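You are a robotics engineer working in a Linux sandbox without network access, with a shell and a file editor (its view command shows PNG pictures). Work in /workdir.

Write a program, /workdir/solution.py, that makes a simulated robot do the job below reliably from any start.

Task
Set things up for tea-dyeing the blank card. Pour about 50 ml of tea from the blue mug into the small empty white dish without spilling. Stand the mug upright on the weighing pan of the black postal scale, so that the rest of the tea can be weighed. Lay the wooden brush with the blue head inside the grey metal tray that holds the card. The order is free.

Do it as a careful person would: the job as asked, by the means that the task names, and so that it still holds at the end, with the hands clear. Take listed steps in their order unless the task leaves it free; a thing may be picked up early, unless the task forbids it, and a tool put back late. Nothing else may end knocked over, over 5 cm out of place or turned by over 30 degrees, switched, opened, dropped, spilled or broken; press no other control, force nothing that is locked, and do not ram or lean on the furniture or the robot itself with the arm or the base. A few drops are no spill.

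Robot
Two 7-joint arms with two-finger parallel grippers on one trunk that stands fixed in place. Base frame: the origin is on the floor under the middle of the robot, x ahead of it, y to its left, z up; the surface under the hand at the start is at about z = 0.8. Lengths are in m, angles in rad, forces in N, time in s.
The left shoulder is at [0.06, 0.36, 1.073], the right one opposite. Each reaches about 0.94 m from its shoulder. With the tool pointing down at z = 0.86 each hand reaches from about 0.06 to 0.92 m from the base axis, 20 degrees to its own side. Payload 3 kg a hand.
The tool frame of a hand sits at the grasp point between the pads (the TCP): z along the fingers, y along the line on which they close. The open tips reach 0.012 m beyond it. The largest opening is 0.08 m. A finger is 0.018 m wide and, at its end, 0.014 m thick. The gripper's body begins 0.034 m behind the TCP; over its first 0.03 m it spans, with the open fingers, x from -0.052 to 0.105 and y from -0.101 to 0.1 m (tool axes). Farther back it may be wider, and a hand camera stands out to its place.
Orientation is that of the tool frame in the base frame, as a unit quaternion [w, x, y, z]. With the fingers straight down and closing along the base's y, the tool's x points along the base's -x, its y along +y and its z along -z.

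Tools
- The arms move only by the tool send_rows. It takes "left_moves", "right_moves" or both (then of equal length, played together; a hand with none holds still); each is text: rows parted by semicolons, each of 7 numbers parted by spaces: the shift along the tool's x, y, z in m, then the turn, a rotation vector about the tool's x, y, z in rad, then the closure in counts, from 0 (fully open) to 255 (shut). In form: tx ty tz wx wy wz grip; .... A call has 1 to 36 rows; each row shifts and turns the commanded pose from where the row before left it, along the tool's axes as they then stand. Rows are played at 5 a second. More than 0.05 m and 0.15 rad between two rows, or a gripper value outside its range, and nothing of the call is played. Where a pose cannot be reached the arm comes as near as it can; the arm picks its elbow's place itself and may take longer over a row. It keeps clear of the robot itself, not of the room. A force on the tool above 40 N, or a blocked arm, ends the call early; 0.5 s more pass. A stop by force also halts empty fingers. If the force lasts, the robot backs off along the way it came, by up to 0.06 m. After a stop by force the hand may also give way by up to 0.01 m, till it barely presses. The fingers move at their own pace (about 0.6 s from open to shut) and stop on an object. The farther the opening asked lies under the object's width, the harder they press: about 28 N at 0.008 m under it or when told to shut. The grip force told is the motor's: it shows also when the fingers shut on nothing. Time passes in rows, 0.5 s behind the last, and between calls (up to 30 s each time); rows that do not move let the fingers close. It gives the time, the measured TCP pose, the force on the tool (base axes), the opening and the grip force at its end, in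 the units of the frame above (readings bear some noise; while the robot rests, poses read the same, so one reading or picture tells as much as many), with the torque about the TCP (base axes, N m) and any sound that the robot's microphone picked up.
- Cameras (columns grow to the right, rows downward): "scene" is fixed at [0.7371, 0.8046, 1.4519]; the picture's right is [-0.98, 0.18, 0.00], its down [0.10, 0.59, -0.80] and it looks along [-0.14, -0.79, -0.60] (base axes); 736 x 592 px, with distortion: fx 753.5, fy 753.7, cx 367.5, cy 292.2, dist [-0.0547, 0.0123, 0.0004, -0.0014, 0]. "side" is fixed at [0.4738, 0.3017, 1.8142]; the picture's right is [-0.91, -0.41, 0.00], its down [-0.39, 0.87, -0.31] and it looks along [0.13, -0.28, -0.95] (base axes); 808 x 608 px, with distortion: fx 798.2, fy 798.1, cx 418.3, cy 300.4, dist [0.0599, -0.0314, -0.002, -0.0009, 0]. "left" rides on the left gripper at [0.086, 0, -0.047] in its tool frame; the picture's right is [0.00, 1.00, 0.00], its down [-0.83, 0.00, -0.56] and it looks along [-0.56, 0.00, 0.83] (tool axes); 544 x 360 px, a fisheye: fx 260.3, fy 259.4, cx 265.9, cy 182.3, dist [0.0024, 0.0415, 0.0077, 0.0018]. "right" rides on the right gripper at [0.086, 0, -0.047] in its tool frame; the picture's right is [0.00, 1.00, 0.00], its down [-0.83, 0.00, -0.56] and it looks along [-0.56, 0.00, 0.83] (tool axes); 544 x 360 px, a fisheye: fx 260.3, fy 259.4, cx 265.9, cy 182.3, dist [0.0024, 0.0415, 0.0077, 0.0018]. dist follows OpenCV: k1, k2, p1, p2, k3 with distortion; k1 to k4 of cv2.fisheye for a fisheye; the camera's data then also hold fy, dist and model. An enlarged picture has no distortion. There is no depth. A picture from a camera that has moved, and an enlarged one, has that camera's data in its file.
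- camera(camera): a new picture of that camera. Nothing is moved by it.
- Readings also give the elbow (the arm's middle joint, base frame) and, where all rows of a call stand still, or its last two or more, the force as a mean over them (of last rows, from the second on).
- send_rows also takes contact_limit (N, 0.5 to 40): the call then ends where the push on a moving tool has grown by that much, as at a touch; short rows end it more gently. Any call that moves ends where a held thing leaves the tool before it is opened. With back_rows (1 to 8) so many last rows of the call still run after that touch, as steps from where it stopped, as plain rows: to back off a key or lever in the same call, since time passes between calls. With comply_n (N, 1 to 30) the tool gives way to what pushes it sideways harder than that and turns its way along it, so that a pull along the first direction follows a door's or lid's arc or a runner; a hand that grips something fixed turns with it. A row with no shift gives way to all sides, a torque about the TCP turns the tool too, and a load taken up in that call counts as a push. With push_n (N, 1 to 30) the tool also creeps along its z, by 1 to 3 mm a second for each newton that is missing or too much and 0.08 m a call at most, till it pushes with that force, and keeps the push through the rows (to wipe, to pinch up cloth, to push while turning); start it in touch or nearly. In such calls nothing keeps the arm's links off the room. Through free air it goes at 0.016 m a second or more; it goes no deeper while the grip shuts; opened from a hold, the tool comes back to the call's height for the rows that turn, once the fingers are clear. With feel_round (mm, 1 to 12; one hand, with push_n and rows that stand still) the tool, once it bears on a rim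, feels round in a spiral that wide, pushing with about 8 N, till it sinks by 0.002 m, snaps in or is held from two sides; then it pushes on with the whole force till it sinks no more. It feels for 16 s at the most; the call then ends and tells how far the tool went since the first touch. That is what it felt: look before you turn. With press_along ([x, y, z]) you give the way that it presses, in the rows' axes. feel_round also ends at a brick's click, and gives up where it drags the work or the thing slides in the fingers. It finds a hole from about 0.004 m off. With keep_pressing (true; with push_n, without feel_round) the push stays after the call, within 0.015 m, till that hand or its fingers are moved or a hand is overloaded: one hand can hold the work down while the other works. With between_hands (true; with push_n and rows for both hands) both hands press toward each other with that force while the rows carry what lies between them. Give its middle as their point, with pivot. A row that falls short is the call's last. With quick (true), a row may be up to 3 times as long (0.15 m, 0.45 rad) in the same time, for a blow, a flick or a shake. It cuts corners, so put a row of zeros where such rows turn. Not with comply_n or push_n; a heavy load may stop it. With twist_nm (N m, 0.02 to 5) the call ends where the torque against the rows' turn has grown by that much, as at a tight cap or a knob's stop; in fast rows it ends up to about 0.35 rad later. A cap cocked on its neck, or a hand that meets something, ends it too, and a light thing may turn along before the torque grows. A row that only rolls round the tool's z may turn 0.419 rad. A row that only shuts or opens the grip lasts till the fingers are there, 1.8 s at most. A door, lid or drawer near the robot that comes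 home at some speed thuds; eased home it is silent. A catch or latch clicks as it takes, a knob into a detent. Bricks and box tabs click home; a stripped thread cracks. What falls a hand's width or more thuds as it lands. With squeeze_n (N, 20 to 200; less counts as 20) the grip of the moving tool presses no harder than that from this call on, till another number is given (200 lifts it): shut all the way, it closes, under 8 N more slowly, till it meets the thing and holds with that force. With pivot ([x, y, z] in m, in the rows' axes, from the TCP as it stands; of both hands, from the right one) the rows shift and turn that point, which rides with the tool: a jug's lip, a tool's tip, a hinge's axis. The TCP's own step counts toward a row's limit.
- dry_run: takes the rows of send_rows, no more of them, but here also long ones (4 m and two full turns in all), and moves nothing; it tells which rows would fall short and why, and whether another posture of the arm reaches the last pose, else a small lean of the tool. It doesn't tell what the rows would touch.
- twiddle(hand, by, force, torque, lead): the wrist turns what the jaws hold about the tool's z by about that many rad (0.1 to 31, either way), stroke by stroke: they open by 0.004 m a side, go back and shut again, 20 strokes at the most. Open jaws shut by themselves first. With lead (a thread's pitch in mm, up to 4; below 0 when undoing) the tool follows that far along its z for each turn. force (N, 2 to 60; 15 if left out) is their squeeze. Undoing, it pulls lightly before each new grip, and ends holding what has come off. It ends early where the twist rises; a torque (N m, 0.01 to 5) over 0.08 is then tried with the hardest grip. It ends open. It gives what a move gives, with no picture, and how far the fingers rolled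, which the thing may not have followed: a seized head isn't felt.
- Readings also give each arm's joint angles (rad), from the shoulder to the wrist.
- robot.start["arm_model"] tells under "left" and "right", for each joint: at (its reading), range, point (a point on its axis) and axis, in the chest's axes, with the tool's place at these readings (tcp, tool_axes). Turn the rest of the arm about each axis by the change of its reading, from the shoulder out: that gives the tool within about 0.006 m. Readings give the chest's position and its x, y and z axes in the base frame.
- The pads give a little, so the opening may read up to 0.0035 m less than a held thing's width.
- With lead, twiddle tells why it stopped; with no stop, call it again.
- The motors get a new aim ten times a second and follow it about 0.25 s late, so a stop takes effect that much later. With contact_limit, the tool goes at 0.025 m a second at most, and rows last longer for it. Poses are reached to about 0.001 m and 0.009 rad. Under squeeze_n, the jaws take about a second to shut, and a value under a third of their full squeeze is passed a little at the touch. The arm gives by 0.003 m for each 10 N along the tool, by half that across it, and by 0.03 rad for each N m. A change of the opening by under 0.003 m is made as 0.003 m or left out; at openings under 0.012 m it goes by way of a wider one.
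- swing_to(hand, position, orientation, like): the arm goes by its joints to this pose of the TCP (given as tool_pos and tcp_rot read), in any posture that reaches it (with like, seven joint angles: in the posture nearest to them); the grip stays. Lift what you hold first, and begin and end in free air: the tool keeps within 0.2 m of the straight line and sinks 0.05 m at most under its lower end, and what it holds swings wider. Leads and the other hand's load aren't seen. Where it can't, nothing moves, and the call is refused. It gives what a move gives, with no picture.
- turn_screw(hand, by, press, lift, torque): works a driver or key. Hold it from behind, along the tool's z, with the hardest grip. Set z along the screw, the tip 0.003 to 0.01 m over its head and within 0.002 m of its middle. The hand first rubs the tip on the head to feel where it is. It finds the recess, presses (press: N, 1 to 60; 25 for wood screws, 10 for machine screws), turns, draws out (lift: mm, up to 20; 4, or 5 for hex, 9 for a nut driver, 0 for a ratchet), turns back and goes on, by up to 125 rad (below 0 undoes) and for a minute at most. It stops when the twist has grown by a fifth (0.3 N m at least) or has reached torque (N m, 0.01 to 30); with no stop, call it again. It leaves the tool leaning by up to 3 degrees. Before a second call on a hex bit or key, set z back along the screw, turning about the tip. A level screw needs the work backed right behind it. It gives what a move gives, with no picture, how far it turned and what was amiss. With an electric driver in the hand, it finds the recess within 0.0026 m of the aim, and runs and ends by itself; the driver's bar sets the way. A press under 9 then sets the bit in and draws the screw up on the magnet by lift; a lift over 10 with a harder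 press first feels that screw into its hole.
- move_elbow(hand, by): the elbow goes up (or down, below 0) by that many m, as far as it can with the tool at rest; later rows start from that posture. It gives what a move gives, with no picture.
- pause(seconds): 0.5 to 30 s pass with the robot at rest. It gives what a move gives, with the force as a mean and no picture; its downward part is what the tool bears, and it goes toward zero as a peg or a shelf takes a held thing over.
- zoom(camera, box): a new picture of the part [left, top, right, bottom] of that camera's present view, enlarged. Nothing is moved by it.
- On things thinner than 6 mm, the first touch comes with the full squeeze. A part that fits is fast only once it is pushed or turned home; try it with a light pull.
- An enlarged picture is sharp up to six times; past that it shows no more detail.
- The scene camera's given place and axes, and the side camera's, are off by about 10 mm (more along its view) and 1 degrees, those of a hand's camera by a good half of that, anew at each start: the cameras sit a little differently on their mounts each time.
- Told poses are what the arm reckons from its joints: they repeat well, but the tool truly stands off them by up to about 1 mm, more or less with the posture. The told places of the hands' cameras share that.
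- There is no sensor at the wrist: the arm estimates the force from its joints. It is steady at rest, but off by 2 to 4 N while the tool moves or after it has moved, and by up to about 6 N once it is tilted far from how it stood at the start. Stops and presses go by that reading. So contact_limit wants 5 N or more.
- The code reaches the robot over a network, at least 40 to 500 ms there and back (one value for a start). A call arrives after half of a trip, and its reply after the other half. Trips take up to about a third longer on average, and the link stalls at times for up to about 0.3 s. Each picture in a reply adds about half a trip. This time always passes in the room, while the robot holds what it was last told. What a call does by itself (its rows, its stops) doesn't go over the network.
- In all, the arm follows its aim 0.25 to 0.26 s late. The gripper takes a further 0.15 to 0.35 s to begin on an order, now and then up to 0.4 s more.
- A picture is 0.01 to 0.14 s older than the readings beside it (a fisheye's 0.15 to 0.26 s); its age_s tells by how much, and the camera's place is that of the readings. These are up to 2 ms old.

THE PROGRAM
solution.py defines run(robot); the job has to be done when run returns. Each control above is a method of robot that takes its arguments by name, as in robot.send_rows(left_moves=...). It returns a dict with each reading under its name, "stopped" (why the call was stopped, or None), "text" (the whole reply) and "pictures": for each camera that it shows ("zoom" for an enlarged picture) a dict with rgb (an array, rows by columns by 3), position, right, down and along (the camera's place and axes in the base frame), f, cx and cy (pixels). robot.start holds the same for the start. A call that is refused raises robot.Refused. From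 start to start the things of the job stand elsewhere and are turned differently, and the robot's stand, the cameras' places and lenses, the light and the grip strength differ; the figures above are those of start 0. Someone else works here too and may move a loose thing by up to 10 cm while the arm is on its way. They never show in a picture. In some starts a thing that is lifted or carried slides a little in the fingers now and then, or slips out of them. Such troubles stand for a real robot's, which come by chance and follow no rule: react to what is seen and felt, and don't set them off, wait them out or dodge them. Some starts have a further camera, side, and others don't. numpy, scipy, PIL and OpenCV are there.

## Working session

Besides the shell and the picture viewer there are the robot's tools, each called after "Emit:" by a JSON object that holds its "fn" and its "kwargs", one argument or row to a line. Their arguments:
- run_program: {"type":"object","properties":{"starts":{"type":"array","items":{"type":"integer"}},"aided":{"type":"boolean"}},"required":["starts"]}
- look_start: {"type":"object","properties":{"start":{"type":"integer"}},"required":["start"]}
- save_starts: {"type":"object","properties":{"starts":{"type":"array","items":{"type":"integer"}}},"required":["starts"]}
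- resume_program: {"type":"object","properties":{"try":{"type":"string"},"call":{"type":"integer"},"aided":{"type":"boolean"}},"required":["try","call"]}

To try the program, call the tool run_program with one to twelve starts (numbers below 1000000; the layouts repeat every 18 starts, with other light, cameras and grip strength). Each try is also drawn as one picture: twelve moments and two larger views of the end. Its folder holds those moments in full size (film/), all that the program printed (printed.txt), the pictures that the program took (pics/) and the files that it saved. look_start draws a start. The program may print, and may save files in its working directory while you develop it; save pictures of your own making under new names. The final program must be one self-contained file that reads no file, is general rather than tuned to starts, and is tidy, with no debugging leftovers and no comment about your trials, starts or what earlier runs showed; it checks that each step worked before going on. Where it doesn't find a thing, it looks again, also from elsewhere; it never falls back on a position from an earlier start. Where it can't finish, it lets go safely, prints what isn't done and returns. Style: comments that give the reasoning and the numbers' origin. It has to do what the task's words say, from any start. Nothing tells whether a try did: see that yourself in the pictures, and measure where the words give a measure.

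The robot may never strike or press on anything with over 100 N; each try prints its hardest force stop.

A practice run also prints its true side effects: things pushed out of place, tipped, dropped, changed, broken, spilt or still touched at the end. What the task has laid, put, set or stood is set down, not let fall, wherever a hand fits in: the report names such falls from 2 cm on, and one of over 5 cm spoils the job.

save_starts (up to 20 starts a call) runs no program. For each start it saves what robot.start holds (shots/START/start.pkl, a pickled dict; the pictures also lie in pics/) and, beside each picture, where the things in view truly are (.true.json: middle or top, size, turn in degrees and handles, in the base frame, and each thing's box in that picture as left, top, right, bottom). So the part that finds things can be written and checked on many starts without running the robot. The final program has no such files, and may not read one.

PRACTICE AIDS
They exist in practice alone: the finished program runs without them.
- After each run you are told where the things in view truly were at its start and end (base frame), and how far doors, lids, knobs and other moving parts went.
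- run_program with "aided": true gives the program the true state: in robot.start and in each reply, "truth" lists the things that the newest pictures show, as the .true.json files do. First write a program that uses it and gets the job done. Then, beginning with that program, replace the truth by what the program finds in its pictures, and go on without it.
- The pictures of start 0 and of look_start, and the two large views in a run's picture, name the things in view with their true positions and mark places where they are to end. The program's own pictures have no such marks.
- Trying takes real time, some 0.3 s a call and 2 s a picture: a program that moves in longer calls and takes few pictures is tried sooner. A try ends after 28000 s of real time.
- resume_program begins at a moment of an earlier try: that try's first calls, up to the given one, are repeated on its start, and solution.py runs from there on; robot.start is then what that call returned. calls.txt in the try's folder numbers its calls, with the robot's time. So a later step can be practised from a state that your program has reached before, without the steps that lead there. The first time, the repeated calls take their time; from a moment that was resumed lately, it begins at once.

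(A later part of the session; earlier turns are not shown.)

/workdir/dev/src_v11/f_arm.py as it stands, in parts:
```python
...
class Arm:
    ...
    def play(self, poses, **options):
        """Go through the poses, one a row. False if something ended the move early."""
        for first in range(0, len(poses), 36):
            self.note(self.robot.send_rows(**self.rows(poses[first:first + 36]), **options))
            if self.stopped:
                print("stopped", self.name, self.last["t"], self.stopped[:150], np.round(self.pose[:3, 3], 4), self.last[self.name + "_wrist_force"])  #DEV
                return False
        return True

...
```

Emit:
{"fn": "run_program", "kwargs": {
  "starts": [16200,16201,16202,16203,16204,16205,16206,16207,16208]
}}

```text
start 16200: the program ran to its end; ended at 157 s after 106 calls; force stops 0; side effects: none; picture: runs/059_start16200/film.png
truly, at the start (base frame, m): mug middle [0.818, 0.122, 0.847], turned 172.0 degrees; dye dish middle [0.579, 0.077, 0.815], turned 157.0 degrees; postal scale pan top [0.676, 0.27, 0.818], turned -90.0 degrees; paste brush middle [0.86, -0.074, 0.806], turned 66.0 degrees; dyeing tray top [0.63, -0.087, 0.802], turned 3.0 degrees; postal scale tare button middle [0.572, 0.215, 0.819], slid to -0.0 (shut 0.0, open 0.002); spray bottle trigger middle [0.878, -0.269, 0.98], turned to -0.0 degrees (shut 0.0, open 20.0); postal scale middle [0.658, 0.27, 0.809], turned -90.0 degrees; dyeing tray middle [0.63, -0.087, 0.807], turned 3.0 degrees; blank dyeing card middle [0.63, -0.087, 0.802], turned 6.0 degrees; sponge middle [0.59, -0.3, 0.816]; spray bottle middle [0.878, -0.3, 0.912], turned -90.0 degrees; wax pellet middle [0.629, 0.451, 0.805], turned -39.0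 degrees; wax pellet middle [0.651, 0.454, 0.805], turned 29.0 degrees; wax pellet middle [0.632, 0.473, 0.805], turned -56.0 degrees; wax pellet middle [0.669, 0.456, 0.805], turned 97.0 degrees
truly, at the end (base frame, m): mug middle [0.657, 0.271, 0.865], turned 172.0 degrees; dye dish middle [0.579, 0.077, 0.815], turned 157.0 degrees; postal scale pan top [0.676, 0.27, 0.818], turned -90.0 degrees; paste brush middle [0.638, -0.089, 0.808], turned -22.0 degrees; dyeing tray top [0.63, -0.087, 0.802], turned 3.0 degrees; bee seal die middle [0.55, 0.56, 0.844], turned -90.0 degrees; sponge middle [0.59, -0.3, 0.816]; wax pellet middle [0.629, 0.451, 0.805], turned -39.0 degrees; wax pellet middle [0.632, 0.473, 0.805], turned -56.0 degrees; wax pellet middle [0.633, 0.492, 0.805], turned -73.0 degrees; wax pellet middle [0.634, 0.507, 0.805], turned -90.0 degrees; wax pellet middle [0.649, 0.474, 0.805], turned 12.0 degrees; wax pellet middle [0.647, 0.489, 0.805], turned -5.0 degrees; wax pellet middle [0.651, 0.454, 0.805], turned 29.0 degrees; wax pellet middle [0.647, 0.504, 0.805], turned -22.0 degrees; wax pellet tray middle [0.65, 0.48, 0.806], turned -90.0 degrees
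truly, parts that move: postal scale tare button slides from 0 (shut) to 2 (open) mm: -0 at the start, -0 to -0 on the way, -0 at the end; spray bottle trigger turns from 0 (shut) to 20 (open) degrees: -0 at the start, -0 to -0 on the way, -0 at the end; right supply cupboard door turns from 0 (shut) to 108 (open) degrees: 0 at the start, 0 to 0 on the way, 0 at the end

start 16201: the program ran to its end; ended at 174 s after 120 calls; force stops 0; side effects: none; picture: runs/059_start16201/film.png
truly, at the start (base frame, m): mug middle [0.811, 0.073, 0.847], turned 141.0 degrees; dye dish middle [0.547, 0.121, 0.815], turned -163.0 degrees; postal scale pan top [0.578, 0.276, 0.818], turned -90.0 degrees; paste brush middle [0.77, -0.126, 0.806], turned -97.0 degrees; dyeing tray top [0.569, -0.109, 0.802], turned -97.0 degrees; spray bottle trigger middle [0.78, -0.264, 0.98], turned to -0.0 degrees (shut 0.0, open 20.0); postal scale middle [0.56, 0.276, 0.809], turned -90.0 degrees; postal scale tare button middle [0.474, 0.221, 0.819], slid to -0.0 (shut 0.0, open 0.002); spray bottle middle [0.78, -0.295, 0.912], turned -90.0 degrees; wax pellet middle [0.579, 0.401, 0.805], turned -39.0 degrees; wax pellet middle [0.601, 0.404, 0.805], turned 29.0 degrees; wax pellet middle [0.581, 0.423, 0.805], turned -56.0 degrees; wax pellet middle [0.619, 0.406, 0.805], turned 97.0 degrees; wax pellet middle [0.599, 0.424, 0.805], turned 12.0 degrees; sponge middle [0.54, -0.35, 0.816]; wax pellet middle [0.583, 0.442, 0.805], turned -73.0 degrees
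truly, at the end (base frame, m): mug middle [0.562, 0.286, 0.865], turned 144.0 degrees; dye dish middle [0.547, 0.121, 0.815], turned -163.0 degrees; postal scale pan top [0.578, 0.276, 0.818], turned -90.0 degrees; paste brush middle [0.566, -0.111, 0.808], turned 59.0 degrees; dyeing tray top [0.569, -0.109, 0.802], turned -97.0 degrees; bee seal die middle [0.5, 0.51, 0.844], turned -90.0 degrees; sponge middle [0.54, -0.35, 0.816]; wax pellet middle [0.581, 0.423, 0.805], turned -56.0 degrees; wax pellet middle [0.583, 0.442, 0.805], turned -73.0 degrees; wax pellet middle [0.584, 0.457, 0.805], turned -90.0 degrees; wax pellet middle [0.579, 0.401, 0.805], turned -39.0 degrees; stone tile middle [0.51, 0.62, 0.804], turned -90.0 degrees; wax pellet middle [0.597, 0.454, 0.805], turned -22.0 degrees; wax pellet middle [0.597, 0.439, 0.805], turned -5.0 degrees; wax pellet middle [0.599, 0.424, 0.805], turned 12.0 degrees; wax pellet tray middle [0.6, 0.43, 0.806], turned -90.0 degrees
truly, parts that move: spray bottle trigger turns from 0 (shut) to 20 (open) degrees: -0 at the start, -0 to -0 on the way, -0 at the end; postal scale tare button slides from 0 (shut) to 2 (open) mm: -0 at the start, -0 to -0 on the way, -0 at the end; right supply cupboard door turns from 0 (shut) to 108 (open) degrees: 0 at the start, 0 to 0 on the way, 0 at the end

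start 16202: the program ran to its end; ended at 188 s after 127 calls; force stops 0; side effects: none; picture: runs/059_start16202/film.png
truly, at the start (base frame, m): mug middle [0.824, 0.06, 0.847], turned -66.0 degrees; dye dish middle [0.629, 0.007, 0.815], turned 94.0 degrees; postal scale pan top [0.615, 0.17, 0.818], turned -90.0 degrees; paste brush middle [0.801, -0.206, 0.806], turned -74.0 degrees; dyeing tray top [0.545, -0.185, 0.802], turned 83.0 degrees; sponge middle [0.54, -0.4, 0.816]; spray bottle trigger middle [0.817, -0.369, 0.98], turned to -0.0 degrees (shut 0.0, open 20.0); dyeing tray middle [0.545, -0.185, 0.807], turned 83.0 degrees; blank dyeing card middle [0.545, -0.185, 0.802], turned 86.0 degrees; postal scale middle [0.597, 0.17, 0.809], turned -90.0 degrees; postal scale tare button middle [0.511, 0.115, 0.819], slid to -0.0 (shut 0.0, open 0.002); spray bottle middle [0.817, -0.4, 0.912], turned -90.0 degrees; wax pellet middle [0.601, 0.354, 0.805], turned 29.0 degrees; wax pellet middle [0.619, 0.356, 0.805], turned 97.0 degrees; wax pellet middle [0.581, 0.373, 0.805], turned -56.0 degrees; wax pellet middle [0.599, 0.374, 0.805], turned 12.0 degrees
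truly, at the end (base frame, m): mug middle [0.623, 0.154, 0.865], turned -61.0 degrees; dye dish middle [0.629, 0.007, 0.815], turned 94.0 degrees; postal scale pan top [0.615, 0.17, 0.818], turned -90.0 degrees; paste brush middle [0.544, -0.184, 0.808], turned 59.0 degrees; dyeing tray top [0.545, -0.185, 0.802], turned 83.0 degrees; bee seal die middle [0.5, 0.46, 0.844], turned -90.0 degrees; sponge middle [0.54, -0.4, 0.816]; stone tile middle [0.51, 0.57, 0.804], turned -90.0 degrees; dyeing tray middle [0.545, -0.185, 0.807], turned 83.0 degrees; blank dyeing card middle [0.546, -0.185, 0.802], turned 86.0 degrees; wax pellet tray middle [0.6, 0.38, 0.806], turned -90.0 degrees; wax warmer switch middle [0.639, 0.51, 0.822], turned to 8.0 degrees (shut 8.0, open -8.0); melting spoon middle [0.7, 0.569, 0.852], turned -90.0 degrees; wax warmer middle [0.687, 0.553, 0.826], turned -90.0 degrees
truly, parts that move: spray bottle trigger turns from 0 (shut) to 20 (open) degrees: -0 at the start, -0 to -0 on the way, -0 at the end; postal scale tare button slides from 0 (shut) to 2 (open) mm: -0 at the start, -0 to -0 on the way, -0 at the end; right supply cupboard door turns from 0 (shut) to 108 (open) degrees: 0 at the start, 0 to 0 on the way, 0 at the end; wax warmer switch turns from 8 (shut) to -8 (open) degrees: 8 at the start, 8 to 8 on the way, 8 at the end

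start 16203: the program ran to its end; ended at 311 s after 186 calls; force stops 0; side effects: dye tray was pushed out of place; picture: runs/059_start16203/film.png
truly, at the start (base frame, m): mug middle [0.801, 0.057, 0.847], turned -19.0 degrees; dye dish middle [0.58, 0.134, 0.815], turned -90.0 degrees; postal scale pan top [0.628, 0.274, 0.818], turned -90.0 degrees; paste brush middle [0.833, -0.129, 0.806], turned 156.0 degrees; dyeing tray top [0.61, -0.046, 0.802], turned -90.0 degrees; spray bottle trigger middle [0.83, -0.266, 0.98], turned to -0.0 degrees (shut 0.0, open 20.0); postal scale tare button middle [0.524, 0.219, 0.819], slid to -0.0 (shut 0.0, open 0.002); postal scale middle [0.61, 0.274, 0.809], turned -90.0 degrees; spray bottle middle [0.83, -0.297, 0.912], turned -90.0 degrees; bee seal die middle [0.55, 0.51, 0.844], turned -90.0 degrees; dyeing tray middle [0.61, -0.046, 0.807], turned -90.0 degrees; blank dyeing card middle [0.61, -0.046, 0.802], turned -87.0 degrees; wax pellet middle [0.629, 0.401, 0.805], turned -39.0 degrees; wax pellet middle [0.631, 0.423, 0.805], turned -56.0 degrees; wax pellet middle [0.651, 0.404, 0.805], turned 29.0 degrees; wax pellet middle [0.633, 0.442, 0.805], turned -73.0 degrees
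truly, at the end (base frame, m): mug middle [0.641, 0.259, 0.865], turned -44.0 degrees; dye dish middle [0.58, 0.134, 0.815], turned -90.0 degrees; postal scale pan top [0.628, 0.274, 0.818], turned -90.0 degrees; paste brush middle [0.522, -0.074, 0.808], turned 129.0 degrees; dyeing tray top [0.527, -0.074, 0.802], turned -76.0 degrees; bee seal die middle [0.55, 0.51, 0.844], turned -90.0 degrees; sponge middle [0.59, -0.35, 0.816]; stone tile middle [0.56, 0.62, 0.804], turned -90.0 degrees; wax pellet middle [0.631, 0.423, 0.805], turned -56.0 degrees; wax pellet middle [0.633, 0.442, 0.805], turned -73.0 degrees; wax pellet middle [0.629, 0.401, 0.805], turned -39.0 degrees; wax pellet middle [0.634, 0.457, 0.805], turned -90.0 degrees; postal scale tare button middle [0.524, 0.219, 0.819], slid to -0.0 (shut 0.0, open 0.002); wax pellet middle [0.647, 0.454, 0.805], turned -22.0 degrees; wax pellet middle [0.647, 0.439, 0.805], turned -5.0 degrees; wax pellet middle [0.649, 0.424, 0.805], turned 12.0 degrees
truly, parts that move: spray bottle trigger turns from 0 (shut) to 20 (open) degrees: -0 at the start, -0 to -0 on the way, -0 at the end; postal scale tare button slides from 0 (shut) to 2 (open) mm: -0 at the start, -0 to -0 on the way, -0 at the end; right supply cupboard door turns from 0 (shut) to 108 (open) degrees: 0 at the start, 0 to 0 on the way, 0 at the end

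start 16204: the program ran to its end; ended at 143 s after 89 calls; force stops 0; side effects: none; picture: runs/059_start16204/film.png
truly, at the start (base frame, m): mug middle [0.81, -0.167, 0.847], turned 153.0 degrees; dye dish middle [0.53, 0.045, 0.815], turned -90.0 degrees; postal scale pan top [0.578, 0.185, 0.818], turned -90.0 degrees; paste brush middle [0.71, -0.215, 0.806], turned -90.0 degrees; dyeing tray top [0.56, -0.135, 0.802], turned -90.0 degrees; spray bottle trigger middle [0.78, -0.354, 0.98], turned to -0.0 degrees (shut 0.0, open 20.0); sponge middle [0.54, -0.35, 0.816]; spray bottle middle [0.78, -0.385, 0.912], turned -90.0 degrees; postal scale middle [0.56, 0.185, 0.809], turned -90.0 degrees; dyeing tray middle [0.56, -0.135, 0.807], turned -90.0 degrees; blank dyeing card middle [0.56, -0.135, 0.802], turned -87.0 degrees; postal scale tare button middle [0.474, 0.13, 0.819], slid to -0.0 (shut 0.0, open 0.002); paste tin middle [0.79, 0.265, 0.811], turned -90.0 degrees; wax pellet middle [0.579, 0.401, 0.805], turned -39.0 degrees; wax pellet middle [0.601, 0.404, 0.805], turned 29.0 degrees; wax pellet middle [0.619, 0.406, 0.805], turned 97.0 degrees
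truly, at the end (base frame, m): mug middle [0.558, 0.177, 0.865], turned -159.0 degrees; dye dish middle [0.53, 0.045, 0.815], turned -90.0 degrees; postal scale pan top [0.578, 0.185, 0.818], turned -90.0 degrees; paste brush middle [0.556, -0.139, 0.808], turned -65.0 degrees; dyeing tray top [0.56, -0.135, 0.802], turned -90.0 degrees; bee seal die middle [0.5, 0.51, 0.844], turned -90.0 degrees; sponge middle [0.54, -0.35, 0.816]; wax pellet middle [0.579, 0.401, 0.805], turned -39.0 degrees; stone tile middle [0.51, 0.62, 0.804], turned -90.0 degrees; wax pellet tray middle [0.6, 0.43, 0.806], turned -90.0 degrees; wax pellet middle [0.601, 0.404, 0.805], turned 29.0 degrees; blank dyeing card middle [0.56, -0.135, 0.802], turned -87.0 degrees; dyeing tray middle [0.56, -0.135, 0.807], turned -90.0 degrees; wax warmer switch middle [0.639, 0.56, 0.822], turned to 8.0 degrees (shut 8.0, open -8.0); spray bottle trigger middle [0.78, -0.354, 0.98], turned to -0.0 degrees (shut 0.0, open 20.0); postal scale middle [0.56, 0.185, 0.809], turned -90.0 degrees
truly, parts that move: spray bottle trigger turns from 0 (shut) to 20 (open) degrees: -0 at the start, -0 to -0 on the way, -0 at the end; postal scale tare button slides from 0 (shut) to 2 (open) mm: -0 at the start, -0 to -0 on the way, -0 at the end; wax warmer switch turns from 8 (shut) to -8 (open) degrees: 8 at the start, 8 to 8 on the way, 8 at the end; right supply cupboard door turns from 0 (shut) to 108 (open) degrees: 0 at the start, 0 to 0 on the way, 0 at the end; left supply cupboard door turns from 0 (shut) to 108 (open) degrees: 0 at the start, 0 to 0 on the way, 0 at the end

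start 16205: the program ran to its end; ended at 162 s after 117 calls; force stops 0; side effects: none; picture: runs/059_start16205/film.png
truly, at the start (base frame, m): mug middle [0.732, 0.075, 0.847], turned 96.0 degrees; dye dish middle [0.48, 0.136, 0.815], turned -90.0 degrees; postal scale pan top [0.528, 0.276, 0.818], turned -90.0 degrees; paste brush middle [0.728, -0.109, 0.806], turned 9.0 degrees; dyeing tray top [0.51, -0.044, 0.802], turned -90.0 degrees; postal scale middle [0.51, 0.276, 0.809], turned -90.0 degrees; wax pellet middle [0.551, 0.404, 0.805], turned 29.0 degrees; postal scale tare button middle [0.424, 0.221, 0.819], slid to -0.0 (shut 0.0, open 0.002); bee seal die middle [0.45, 0.51, 0.844], turned -90.0 degrees; wax pellet middle [0.531, 0.423, 0.805], turned -56.0 degrees; wax pellet middle [0.549, 0.424, 0.805], turned 12.0 degrees; wax pellet middle [0.569, 0.406, 0.805], turned 97.0 degrees; wax pellet middle [0.533, 0.442, 0.805], turned -73.0 degrees; wax pellet tray middle [0.55, 0.43, 0.806], turned -90.0 degrees; wax pellet middle [0.547, 0.439, 0.805], turned -5.0 degrees; wax pellet middle [0.571, 0.422, 0.805], turned 80.0 degrees
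truly, at the end (base frame, m): mug middle [0.507, 0.285, 0.865], turned 142.0 degrees; dye dish middle [0.48, 0.136, 0.815], turned -90.0 degrees; postal scale pan top [0.528, 0.276, 0.818], turned -90.0 degrees; paste brush middle [0.51, -0.043, 0.808], turned 65.0 degrees; dyeing tray top [0.51, -0.044, 0.802], turned -90.0 degrees; bee seal die middle [0.45, 0.51, 0.844], turned -90.0 degrees; sponge middle [0.49, -0.35, 0.816]; wax pellet middle [0.533, 0.442, 0.805], turned -73.0 degrees; wax pellet middle [0.531, 0.423, 0.805], turned -56.0 degrees; wax pellet middle [0.534, 0.457, 0.805], turned -90.0 degrees; wax pellet middle [0.529, 0.401, 0.805], turned -39.0 degrees; wax pellet middle [0.547, 0.454, 0.805], turned -22.0 degrees; wax pellet middle [0.547, 0.439, 0.805], turned -5.0 degrees; wax pellet middle [0.549, 0.424, 0.805], turned 12.0 degrees; wax pellet tray middle [0.55, 0.43, 0.806], turned -90.0 degrees; wax pellet middle [0.551, 0.404, 0.805], turned 29.0 degrees
truly, parts that move: postal scale tare button slides from 0 (shut) to 2 (open) mm: -0 at the start, -0 to -0 on the way, -0 at the end; spray bottle trigger turns from 0 (shut) to 20 (open) degrees: -0 at the start, -0 to -0 on the way, -0 at the end; right supply cupboard door turns from 0 (shut) to 108 (open) degrees: 0 at the start, 0 to 0 on the way, 0 at the end

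start 16206: the program ran to its end; ended at 149 s after 94 calls; force stops 0; side effects: none; picture: runs/059_start16206/film.png
truly, at the start (base frame, m): mug middle [0.813, -0.008, 0.847], turned -162.0 degrees; dye dish middle [0.53, 0.018, 0.815], turned -90.0 degrees; postal scale pan top [0.578, 0.158, 0.818], turned -90.0 degrees; paste brush middle [0.764, -0.216, 0.806], turned -57.0 degrees; dyeing tray top [0.56, -0.162, 0.802], turned -90.0 degrees; spray bottle trigger middle [0.78, -0.382, 0.98], turned to -0.0 degrees (shut 0.0, open 20.0); sponge middle [0.54, -0.35, 0.816]; postal scale tare button middle [0.474, 0.103, 0.819], slid to -0.0 (shut 0.0, open 0.002); postal scale middle [0.56, 0.158, 0.809], turned -90.0 degrees; spray bottle middle [0.78, -0.413, 0.912], turned -90.0 degrees; dyeing tray middle [0.56, -0.162, 0.807], turned -90.0 degrees; blank dyeing card middle [0.56, -0.162, 0.802], turned -87.0 degrees; wax pellet middle [0.579, 0.401, 0.805], turned -39.0 degrees; wax pellet middle [0.601, 0.404, 0.805], turned 29.0 degrees; wax pellet middle [0.619, 0.406, 0.805], turned 97.0 degrees; wax pellet middle [0.581, 0.423, 0.805], turned -56.0 degrees
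truly, at the end (base frame, m): mug middle [0.563, 0.145, 0.865], turned -129.0 degrees; dye dish middle [0.53, 0.018, 0.815], turned -90.0 degrees; postal scale pan top [0.578, 0.158, 0.818], turned -90.0 degrees; paste brush middle [0.558, -0.156, 0.808], turned 65.0 degrees; dyeing tray top [0.56, -0.162, 0.802], turned -90.0 degrees; bee seal die middle [0.5, 0.51, 0.844], turned -90.0 degrees; sponge middle [0.54, -0.35, 0.816]; stone tile middle [0.51, 0.62, 0.804], turned -90.0 degrees; wax pellet tray middle [0.6, 0.43, 0.806], turned -90.0 degrees; dyeing tray middle [0.56, -0.162, 0.807], turned -90.0 degrees; blank dyeing card middle [0.561, -0.161, 0.802], turned -87.0 degrees; wax warmer switch middle [0.639, 0.56, 0.822], turned to 8.0 degrees (shut 8.0, open -8.0); spray bottle trigger middle [0.78, -0.382, 0.98], turned to -0.0 degrees (shut 0.0, open 20.0); melting spoon middle [0.7, 0.618, 0.852], turned -90.0 degrees
truly, parts that move: spray bottle trigger turns from 0 (shut) to 20 (open) degrees: -0 at the start, -0 to -0 on the way, -0 at the end; postal scale tare button slides from 0 (shut) to 2 (open) mm: -0 at the start, -0 to -0 on the way, -0 at the end; wax warmer switch turns from 8 (shut) to -8 (open) degrees: 8 at the start, 8 to 8 on the way, 8 at the end; right supply cupboard door turns from 0 (shut) to 108 (open) degrees: 0 at the start, 0 to 0 on the way, 0 at the end; left supply cupboard door turns from 0 (shut) to 108 (open) degrees: 0 at the start, 0 to 0 on the way, 0 at the end

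start 16207: the program ran to its end; ended at 162 s after 110 calls; force stops 0; side effects: none; picture: runs/059_start16207/film.png
truly, at the start (base frame, m): mug middle [0.782, 0.076, 0.847], turned 79.0 degrees; dye dish middle [0.554, 0.13, 0.815], turned -90.0 degrees; postal scale pan top [0.602, 0.27, 0.818], turned -90.0 degrees; paste brush middle [0.788, -0.117, 0.806], turned 120.0 degrees; dyeing tray top [0.584, -0.05, 0.802], turned -90.0 degrees; spray bottle trigger middle [0.804, -0.269, 0.98], turned to -0.0 degrees (shut 0.0, open 20.0); spray bottle middle [0.804, -0.3, 0.912], turned -90.0 degrees; postal scale tare button middle [0.498, 0.215, 0.819], slid to -0.0 (shut 0.0, open 0.002); sponge middle [0.54, -0.3, 0.816]; postal scale middle [0.584, 0.27, 0.809], turned -90.0 degrees; dyeing tray middle [0.584, -0.05, 0.807], turned -90.0 degrees; blank dyeing card middle [0.584, -0.05, 0.802], turned -87.0 degrees; wax pellet middle [0.579, 0.451, 0.805], turned -39.0 degrees; wax pellet middle [0.601, 0.454, 0.805], turned 29.0 degrees; wax pellet middle [0.582, 0.473, 0.805], turned -56.0 degrees; wax pellet middle [0.619, 0.456, 0.805], turned 97.0 degrees
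truly, at the end (base frame, m): mug middle [0.583, 0.275, 0.865], turned 149.0 degrees; dye dish middle [0.554, 0.13, 0.815], turned -90.0 degrees; postal scale pan top [0.602, 0.27, 0.818], turned -90.0 degrees; paste brush middle [0.578, -0.055, 0.808], turned -114.0 degrees; dyeing tray top [0.584, -0.05, 0.802], turned -90.0 degrees; bee seal die middle [0.5, 0.56, 0.844], turned -90.0 degrees; sponge middle [0.54, -0.3, 0.816]; wax pellet middle [0.579, 0.451, 0.805], turned -39.0 degrees; wax pellet middle [0.582, 0.473, 0.805], turned -56.0 degrees; wax pellet middle [0.583, 0.492, 0.805], turned -73.0 degrees; wax pellet middle [0.584, 0.507, 0.805], turned -90.0 degrees; wax pellet middle [0.599, 0.474, 0.805], turned 12.0 degrees; wax pellet middle [0.597, 0.489, 0.805], turned -5.0 degrees; wax pellet middle [0.601, 0.454, 0.805], turned 29.0 degrees; wax pellet middle [0.597, 0.504, 0.805], turned -22.0 degrees; wax pellet tray middle [0.6, 0.48, 0.806], turned -90.0 degrees
truly, parts that move: spray bottle trigger turns from 0 (shut) to 20 (open) degrees: -0 at the start, -0 to -0 on the way, -0 at the end; postal scale tare button slides from 0 (shut) to 2 (open) mm: -0 at the start, -0 to -0 on the way, -0 at the end; right supply cupboard door turns from 0 (shut) to 108 (open) degrees: 0 at the start, 0 to 0 on the way, 0 at the end

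start 16208: the program ran to its end; ended at 166 s after 96 calls; force stops 0; side effects: none; picture: runs/059_start16208/film.png
truly, at the start (base frame, m): mug middle [0.756, 0.221, 0.847], turned -22.0 degrees; dye dish middle [0.53, 0.129, 0.815], turned -90.0 degrees; postal scale pan top [0.578, 0.269, 0.818], turned -90.0 degrees; paste brush middle [0.6, -0.255, 0.806], turned 178.0 degrees; dyeing tray top [0.679, -0.058, 0.802], turned 2.0 degrees; spray bottle trigger middle [0.78, -0.27, 0.98], turned to -0.0 degrees (shut 0.0, open 20.0); sponge middle [0.54, -0.35, 0.816]; postal scale middle [0.56, 0.269, 0.809], turned -90.0 degrees; postal scale tare button middle [0.474, 0.214, 0.819], slid to -0.0 (shut 0.0, open 0.002); wax pellet middle [0.579, 0.401, 0.805], turned -39.0 degrees; wax pellet middle [0.601, 0.404, 0.805], turned 29.0 degrees; wax pellet middle [0.619, 0.406, 0.805], turned 97.0 degrees; wax pellet middle [0.581, 0.423, 0.805], turned -56.0 degrees; wax pellet middle [0.599, 0.424, 0.805], turned 12.0 degrees; wax pellet middle [0.621, 0.422, 0.805], turned 80.0 degrees; spray bottle middle [0.78, -0.301, 0.912], turned -90.0 degrees
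truly, at the end (base frame, m): mug middle [0.586, 0.257, 0.865], turned -33.0 degrees; dye dish middle [0.53, 0.129, 0.815], turned -90.0 degrees; postal scale pan top [0.578, 0.269, 0.818], turned -90.0 degrees; paste brush middle [0.678, -0.056, 0.808], turned 157.0 degrees; dyeing tray top [0.679, -0.058, 0.802], turned 2.0 degrees; bee seal die middle [0.5, 0.51, 0.844], turned -90.0 degrees; sponge middle [0.54, -0.35, 0.816]; wax pellet middle [0.583, 0.442, 0.805], turned -73.0 degrees; wax pellet middle [0.584, 0.457, 0.805], turned -90.0 degrees; stone tile middle [0.51, 0.62, 0.804], turned -90.0 degrees; wax pellet middle [0.597, 0.454, 0.805], turned -22.0 degrees; wax pellet middle [0.597, 0.439, 0.805], turned -5.0 degrees; wax pellet middle [0.599, 0.424, 0.805], turned 12.0 degrees; wax pellet tray middle [0.6, 0.43, 0.806], turned -90.0 degrees; wax pellet middle [0.601, 0.404, 0.805], turned 29.0 degrees; postal scale tare button middle [0.474, 0.214, 0.819], slid to -0.0 (shut 0.0, open 0.002)
truly, parts that move: spray bottle trigger turns from 0 (shut) to 20 (open) degrees: -0 at the start, -0 to -0 on the way, -0 at the end; postal scale tare button slides from 0 (shut) to 2 (open) mm: -0 at the start, -0 to -0 on the way, -0 at the end; right supply cupboard door turns from 0 (shut) to 108 (open) degrees: 0 at the start, 0 to 0 on the way, 0 at the end
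```

```bash
cd /workdir; cat runs/059_start16203/printed.txt; sed -n '50,200p' runs/059_start16203/calls.txt | sed 's/send_rows/R/; s/camera/C/; s/dry_run/d/; s/ s / /' | tr '\n' ';'; ls runs/059_start16203/pics/*.png | xargs -n1 basename | sed 's/.png//' | tr '\n' ' '
```

```text
50 82.2 d;51 84.1 R;52 84.5 C;53 87.6 R;54 87.9 C;55 89.7 R;56 91.4 R;57 91.8 C;58 92.5 d;59 95.0 R;60 96.5 R;61 98.7 R;62 100.3 R;63 100.9 d;64 102.4 R;65 102.8 C;66 103.5 zoom;67 105.6 d;68 107.5 R;69 107.8 C;70 111.0 R;71 111.3 C;72 113.1 R;73 114.7 R;74 115.1 C;75 115.8 d;76 119.1 R;77 119.5 C;78 120.2 zoom;79 124.9 R;80 125.2 C;81 130.8 R;82 134.5 R;83 134.8 C;84 135.5 d;85 138.7 R;86 139.2 C;87 142.1 R;88 142.5 C;89 146.8 R;90 148.4 R;91 150.5 R;92 152.3 R;93 153.0 d;94 154.7 R;95 155.1 C;96 155.8 zoom;97 156.6 d;98 158.5 R;99 158.9 C;100 163.2 R;101 163.6 d;102 168.1 R;103 168.5 C;104 169.8 d;105 171.7 R;106 172.0 C;107 174.7 R;108 177.2 R;109 178.4 R;110 180.6 R;111 181.0 C;112 183.0 R;113 183.5 d;114 185.7 R;115 186.1 C;116 188.6 R;117 188.9 C;118 191.5 R;119 191.8 C;120 194.3 R;121 194.7 C;122 197.2 R;123 197.6 C;124 198.6 C;125 201.2 R;126 201.6 C;127 204.2 R;128 204.5 C;129 207.0 R;130 207.3 C;131 209.8 R;132 210.2 C;133 212.8 R;134 213.1 C;135 219.9 R;136 221.1 R;137 222.5 R;138 224.7 R;139 226.1 R;140 226.7 d;141 230.2 R;142 230.6 C;143 232.8 d;144 236.1 R;145 236.4 C;146 237.1 d;147 238.8 R;148 239.2 C;149 241.1 d;150 242.5 R;151 244.6 R;152 246.1 R;153 246.4 C;154 249.0 R;155 251.7 R;156 253.0 R;157 254.9 R;158 255.2 C;159 257.3 R;160 257.7 d;161 259.8 R;162 260.1 C;163 262.7 R;164 263.0 C;165 265.5 R;166 265.9 C;167 268.4 R;168 268.7 C;169 271.3 R;170 271.6 C;171 274.1 R;172 274.5 C;173 280.9 R;174 282.3 R;175 283.8 R;176 285.8 R;177 287.8 R;178 288.3 d;179 292.4 R;180 292.7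 C;181 295.9 R;182 299.2 R;183 299.6 C;184 300.2 C;185 308.8 R;186 311.0 R;000_left 000_right 000_scene 000_side 004_left 005_right 006_zoom 008_zoom 009_zoom 015_left 016_zoom 020_left 023_left 026_left 030_left 038_left 039_zoom 043_left 046_left 049_left 060_left 061_zoom 065_left 067_left 071_left 081_left 082_zoom 086_left 088_left 092_left 096_left 097_zoom 099_left 103_left 107_left 109_left 118_left 119_zoom 122_left 127_right 130_right 136_right 141_right 143_right 145_right 148_right 150_right 151_right 153_right 155_right 158_right 160_right 162_right 171_right 175_right 178_right 184_right 189_right 194_right 196_right 198_right 200_right 202_right 205_right 214_right 217_left 218_right 
```

View /workdir/runs/059_start16203/film.png

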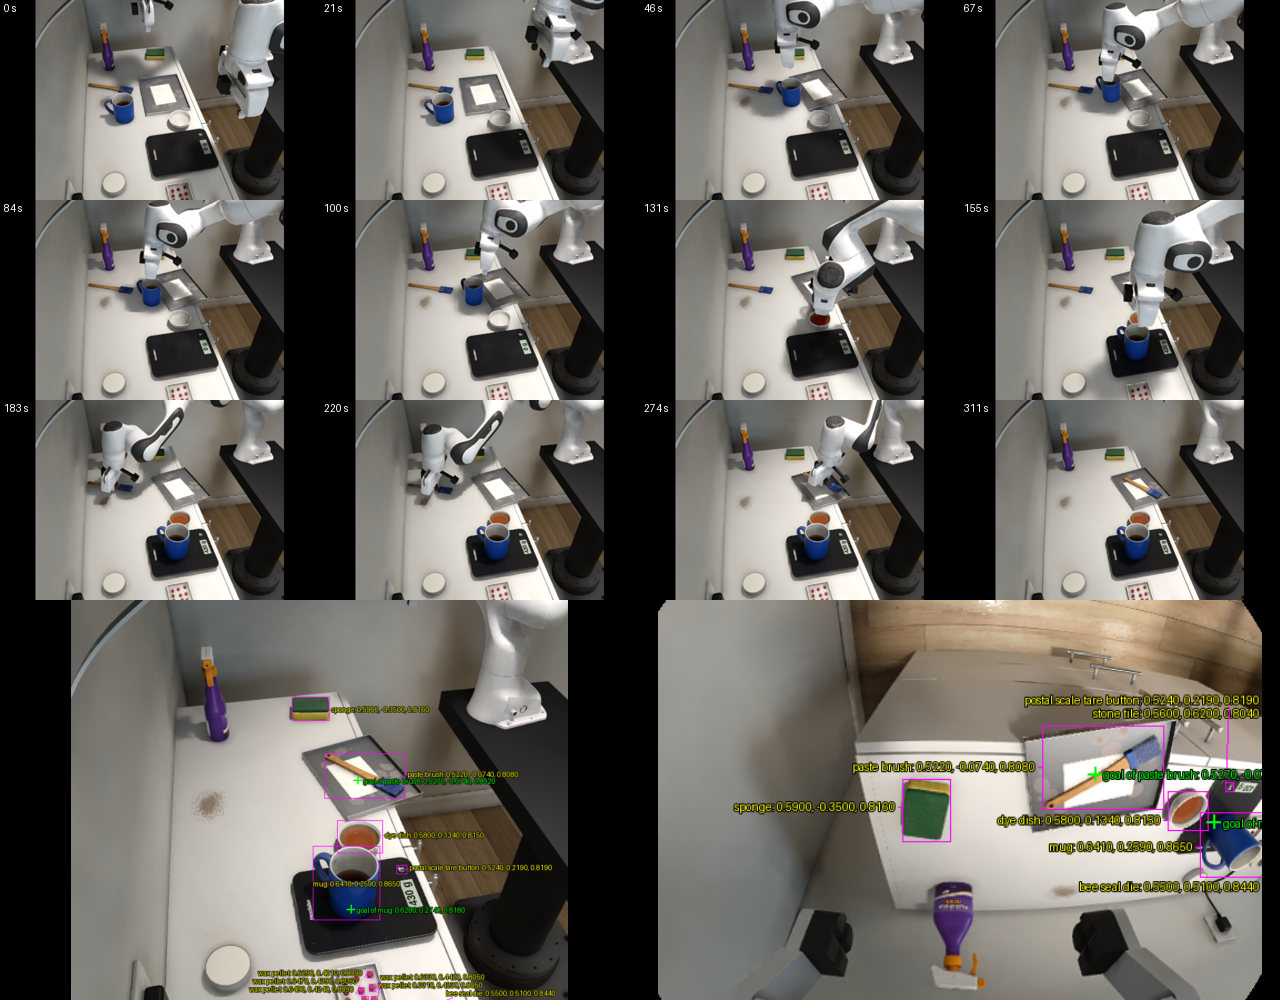

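```bash
cd /workdir; ls runs | tail -12; ls runs/059_start16203 runs/059_start16203/pics | head -100; cut -c1-260 runs/059_start16203/calls.txt | head -50; cat runs/059_start16203/printed.txt
```

```text
056_start14418
057_start14410
058_start14410
059_start16200
059_start16201
059_start16202
059_start16203
059_start16204
059_start16205
059_start16206
059_start16207
059_start16208
runs/059_start16203:
calls.txt
film
film.png
pics
printed.txt
solution.py

runs/059_start16203/pics:
000_left.json
000_left.png
000_right.json
000_right.png
000_scene.json
000_scene.png
000_side.json
000_side.png
004_left.json
004_left.png
005_right.json
005_right.png
006_zoom.json
006_zoom.png
008_zoom.json
008_zoom.png
009_zoom.json
009_zoom.png
015_left.json
015_left.png
016_zoom.json
016_zoom.png
020_left.json
020_left.png
023_left.json
023_left.png
026_left.json
026_left.png
030_left.json
030_left.png
038_left.json
038_left.png
039_zoom.json
039_zoom.png
043_left.json
043_left.png
046_left.json
046_left.png
049_left.json
049_left.png
060_left.json
060_left.png
061_zoom.json
061_zoom.png
065_left.json
065_left.png
067_left.json
067_left.png
071_left.json
071_left.png
081_left.json
081_left.png
082_zoom.json
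082_zoom.png
086_left.json
086_left.png
088_left.json
088_left.png
092_left.json
092_left.png
096_left.json
096_left.png
097_zoom.json
097_zoom.png
099_left.json
099_left.png
103_left.json
103_left.png
107_left.json
107_left.png
109_left.json
109_left.png
118_left.json
118_left.png
119_zoom.json
119_zoom.png
122_left.json
122_left.png
127_right.json
127_right.png
130_right.json
130_right.png
136_right.json
136_right.png
141_right.json
141_right.png
143_right.json
143_right.png
145_right.json
145_right.png
148_right.json
1 2.9 s send_rows
2 5.2 s send_rows
3 5.6 s camera
4 6.1 s camera
5 15.6 s zoom
6 16.7 s zoom
7 17.5 s zoom
8 21.2 s send_rows
9 21.6 s dry_run
10 22.0 s dry_run
11 25.5 s send_rows
12 25.8 s camera
13 26.5 s zoom
14 27.8 s dry_run
15 29.5 s send_rows
16 29.8 s camera
17 32.9 s send_rows
18 33.3 s camera
19 34.9 s send_rows
20 36.6 s send_rows
21 36.9 s camera
22 37.6 s dry_run
23 40.7 s send_rows
24 41.1 s camera
25 42.9 s send_rows
26 44.3 s send_rows
27 46.4 s send_rows
28 48.1 s send_rows
29 48.6 s dry_run
30 50.9 s send_rows
31 51.2 s camera
32 52.0 s zoom
33 53.7 s dry_run
34 56.3 s send_rows
35 56.7 s camera
36 59.9 s send_rows
37 60.3 s camera
38 62.0 s send_rows
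39 63.9 s send_rows
40 64.3 s camera
41 66.8 s send_rows
42 71.4 s send_rows
43 72.8 s send_rows
44 74.9 s send_rows
45 76.8 s send_rows
46 77.4 s dry_run
47 79.1 s send_rows
48 79.4 s camera
49 80.2 s zoom
50 82.2 s dry_run
```

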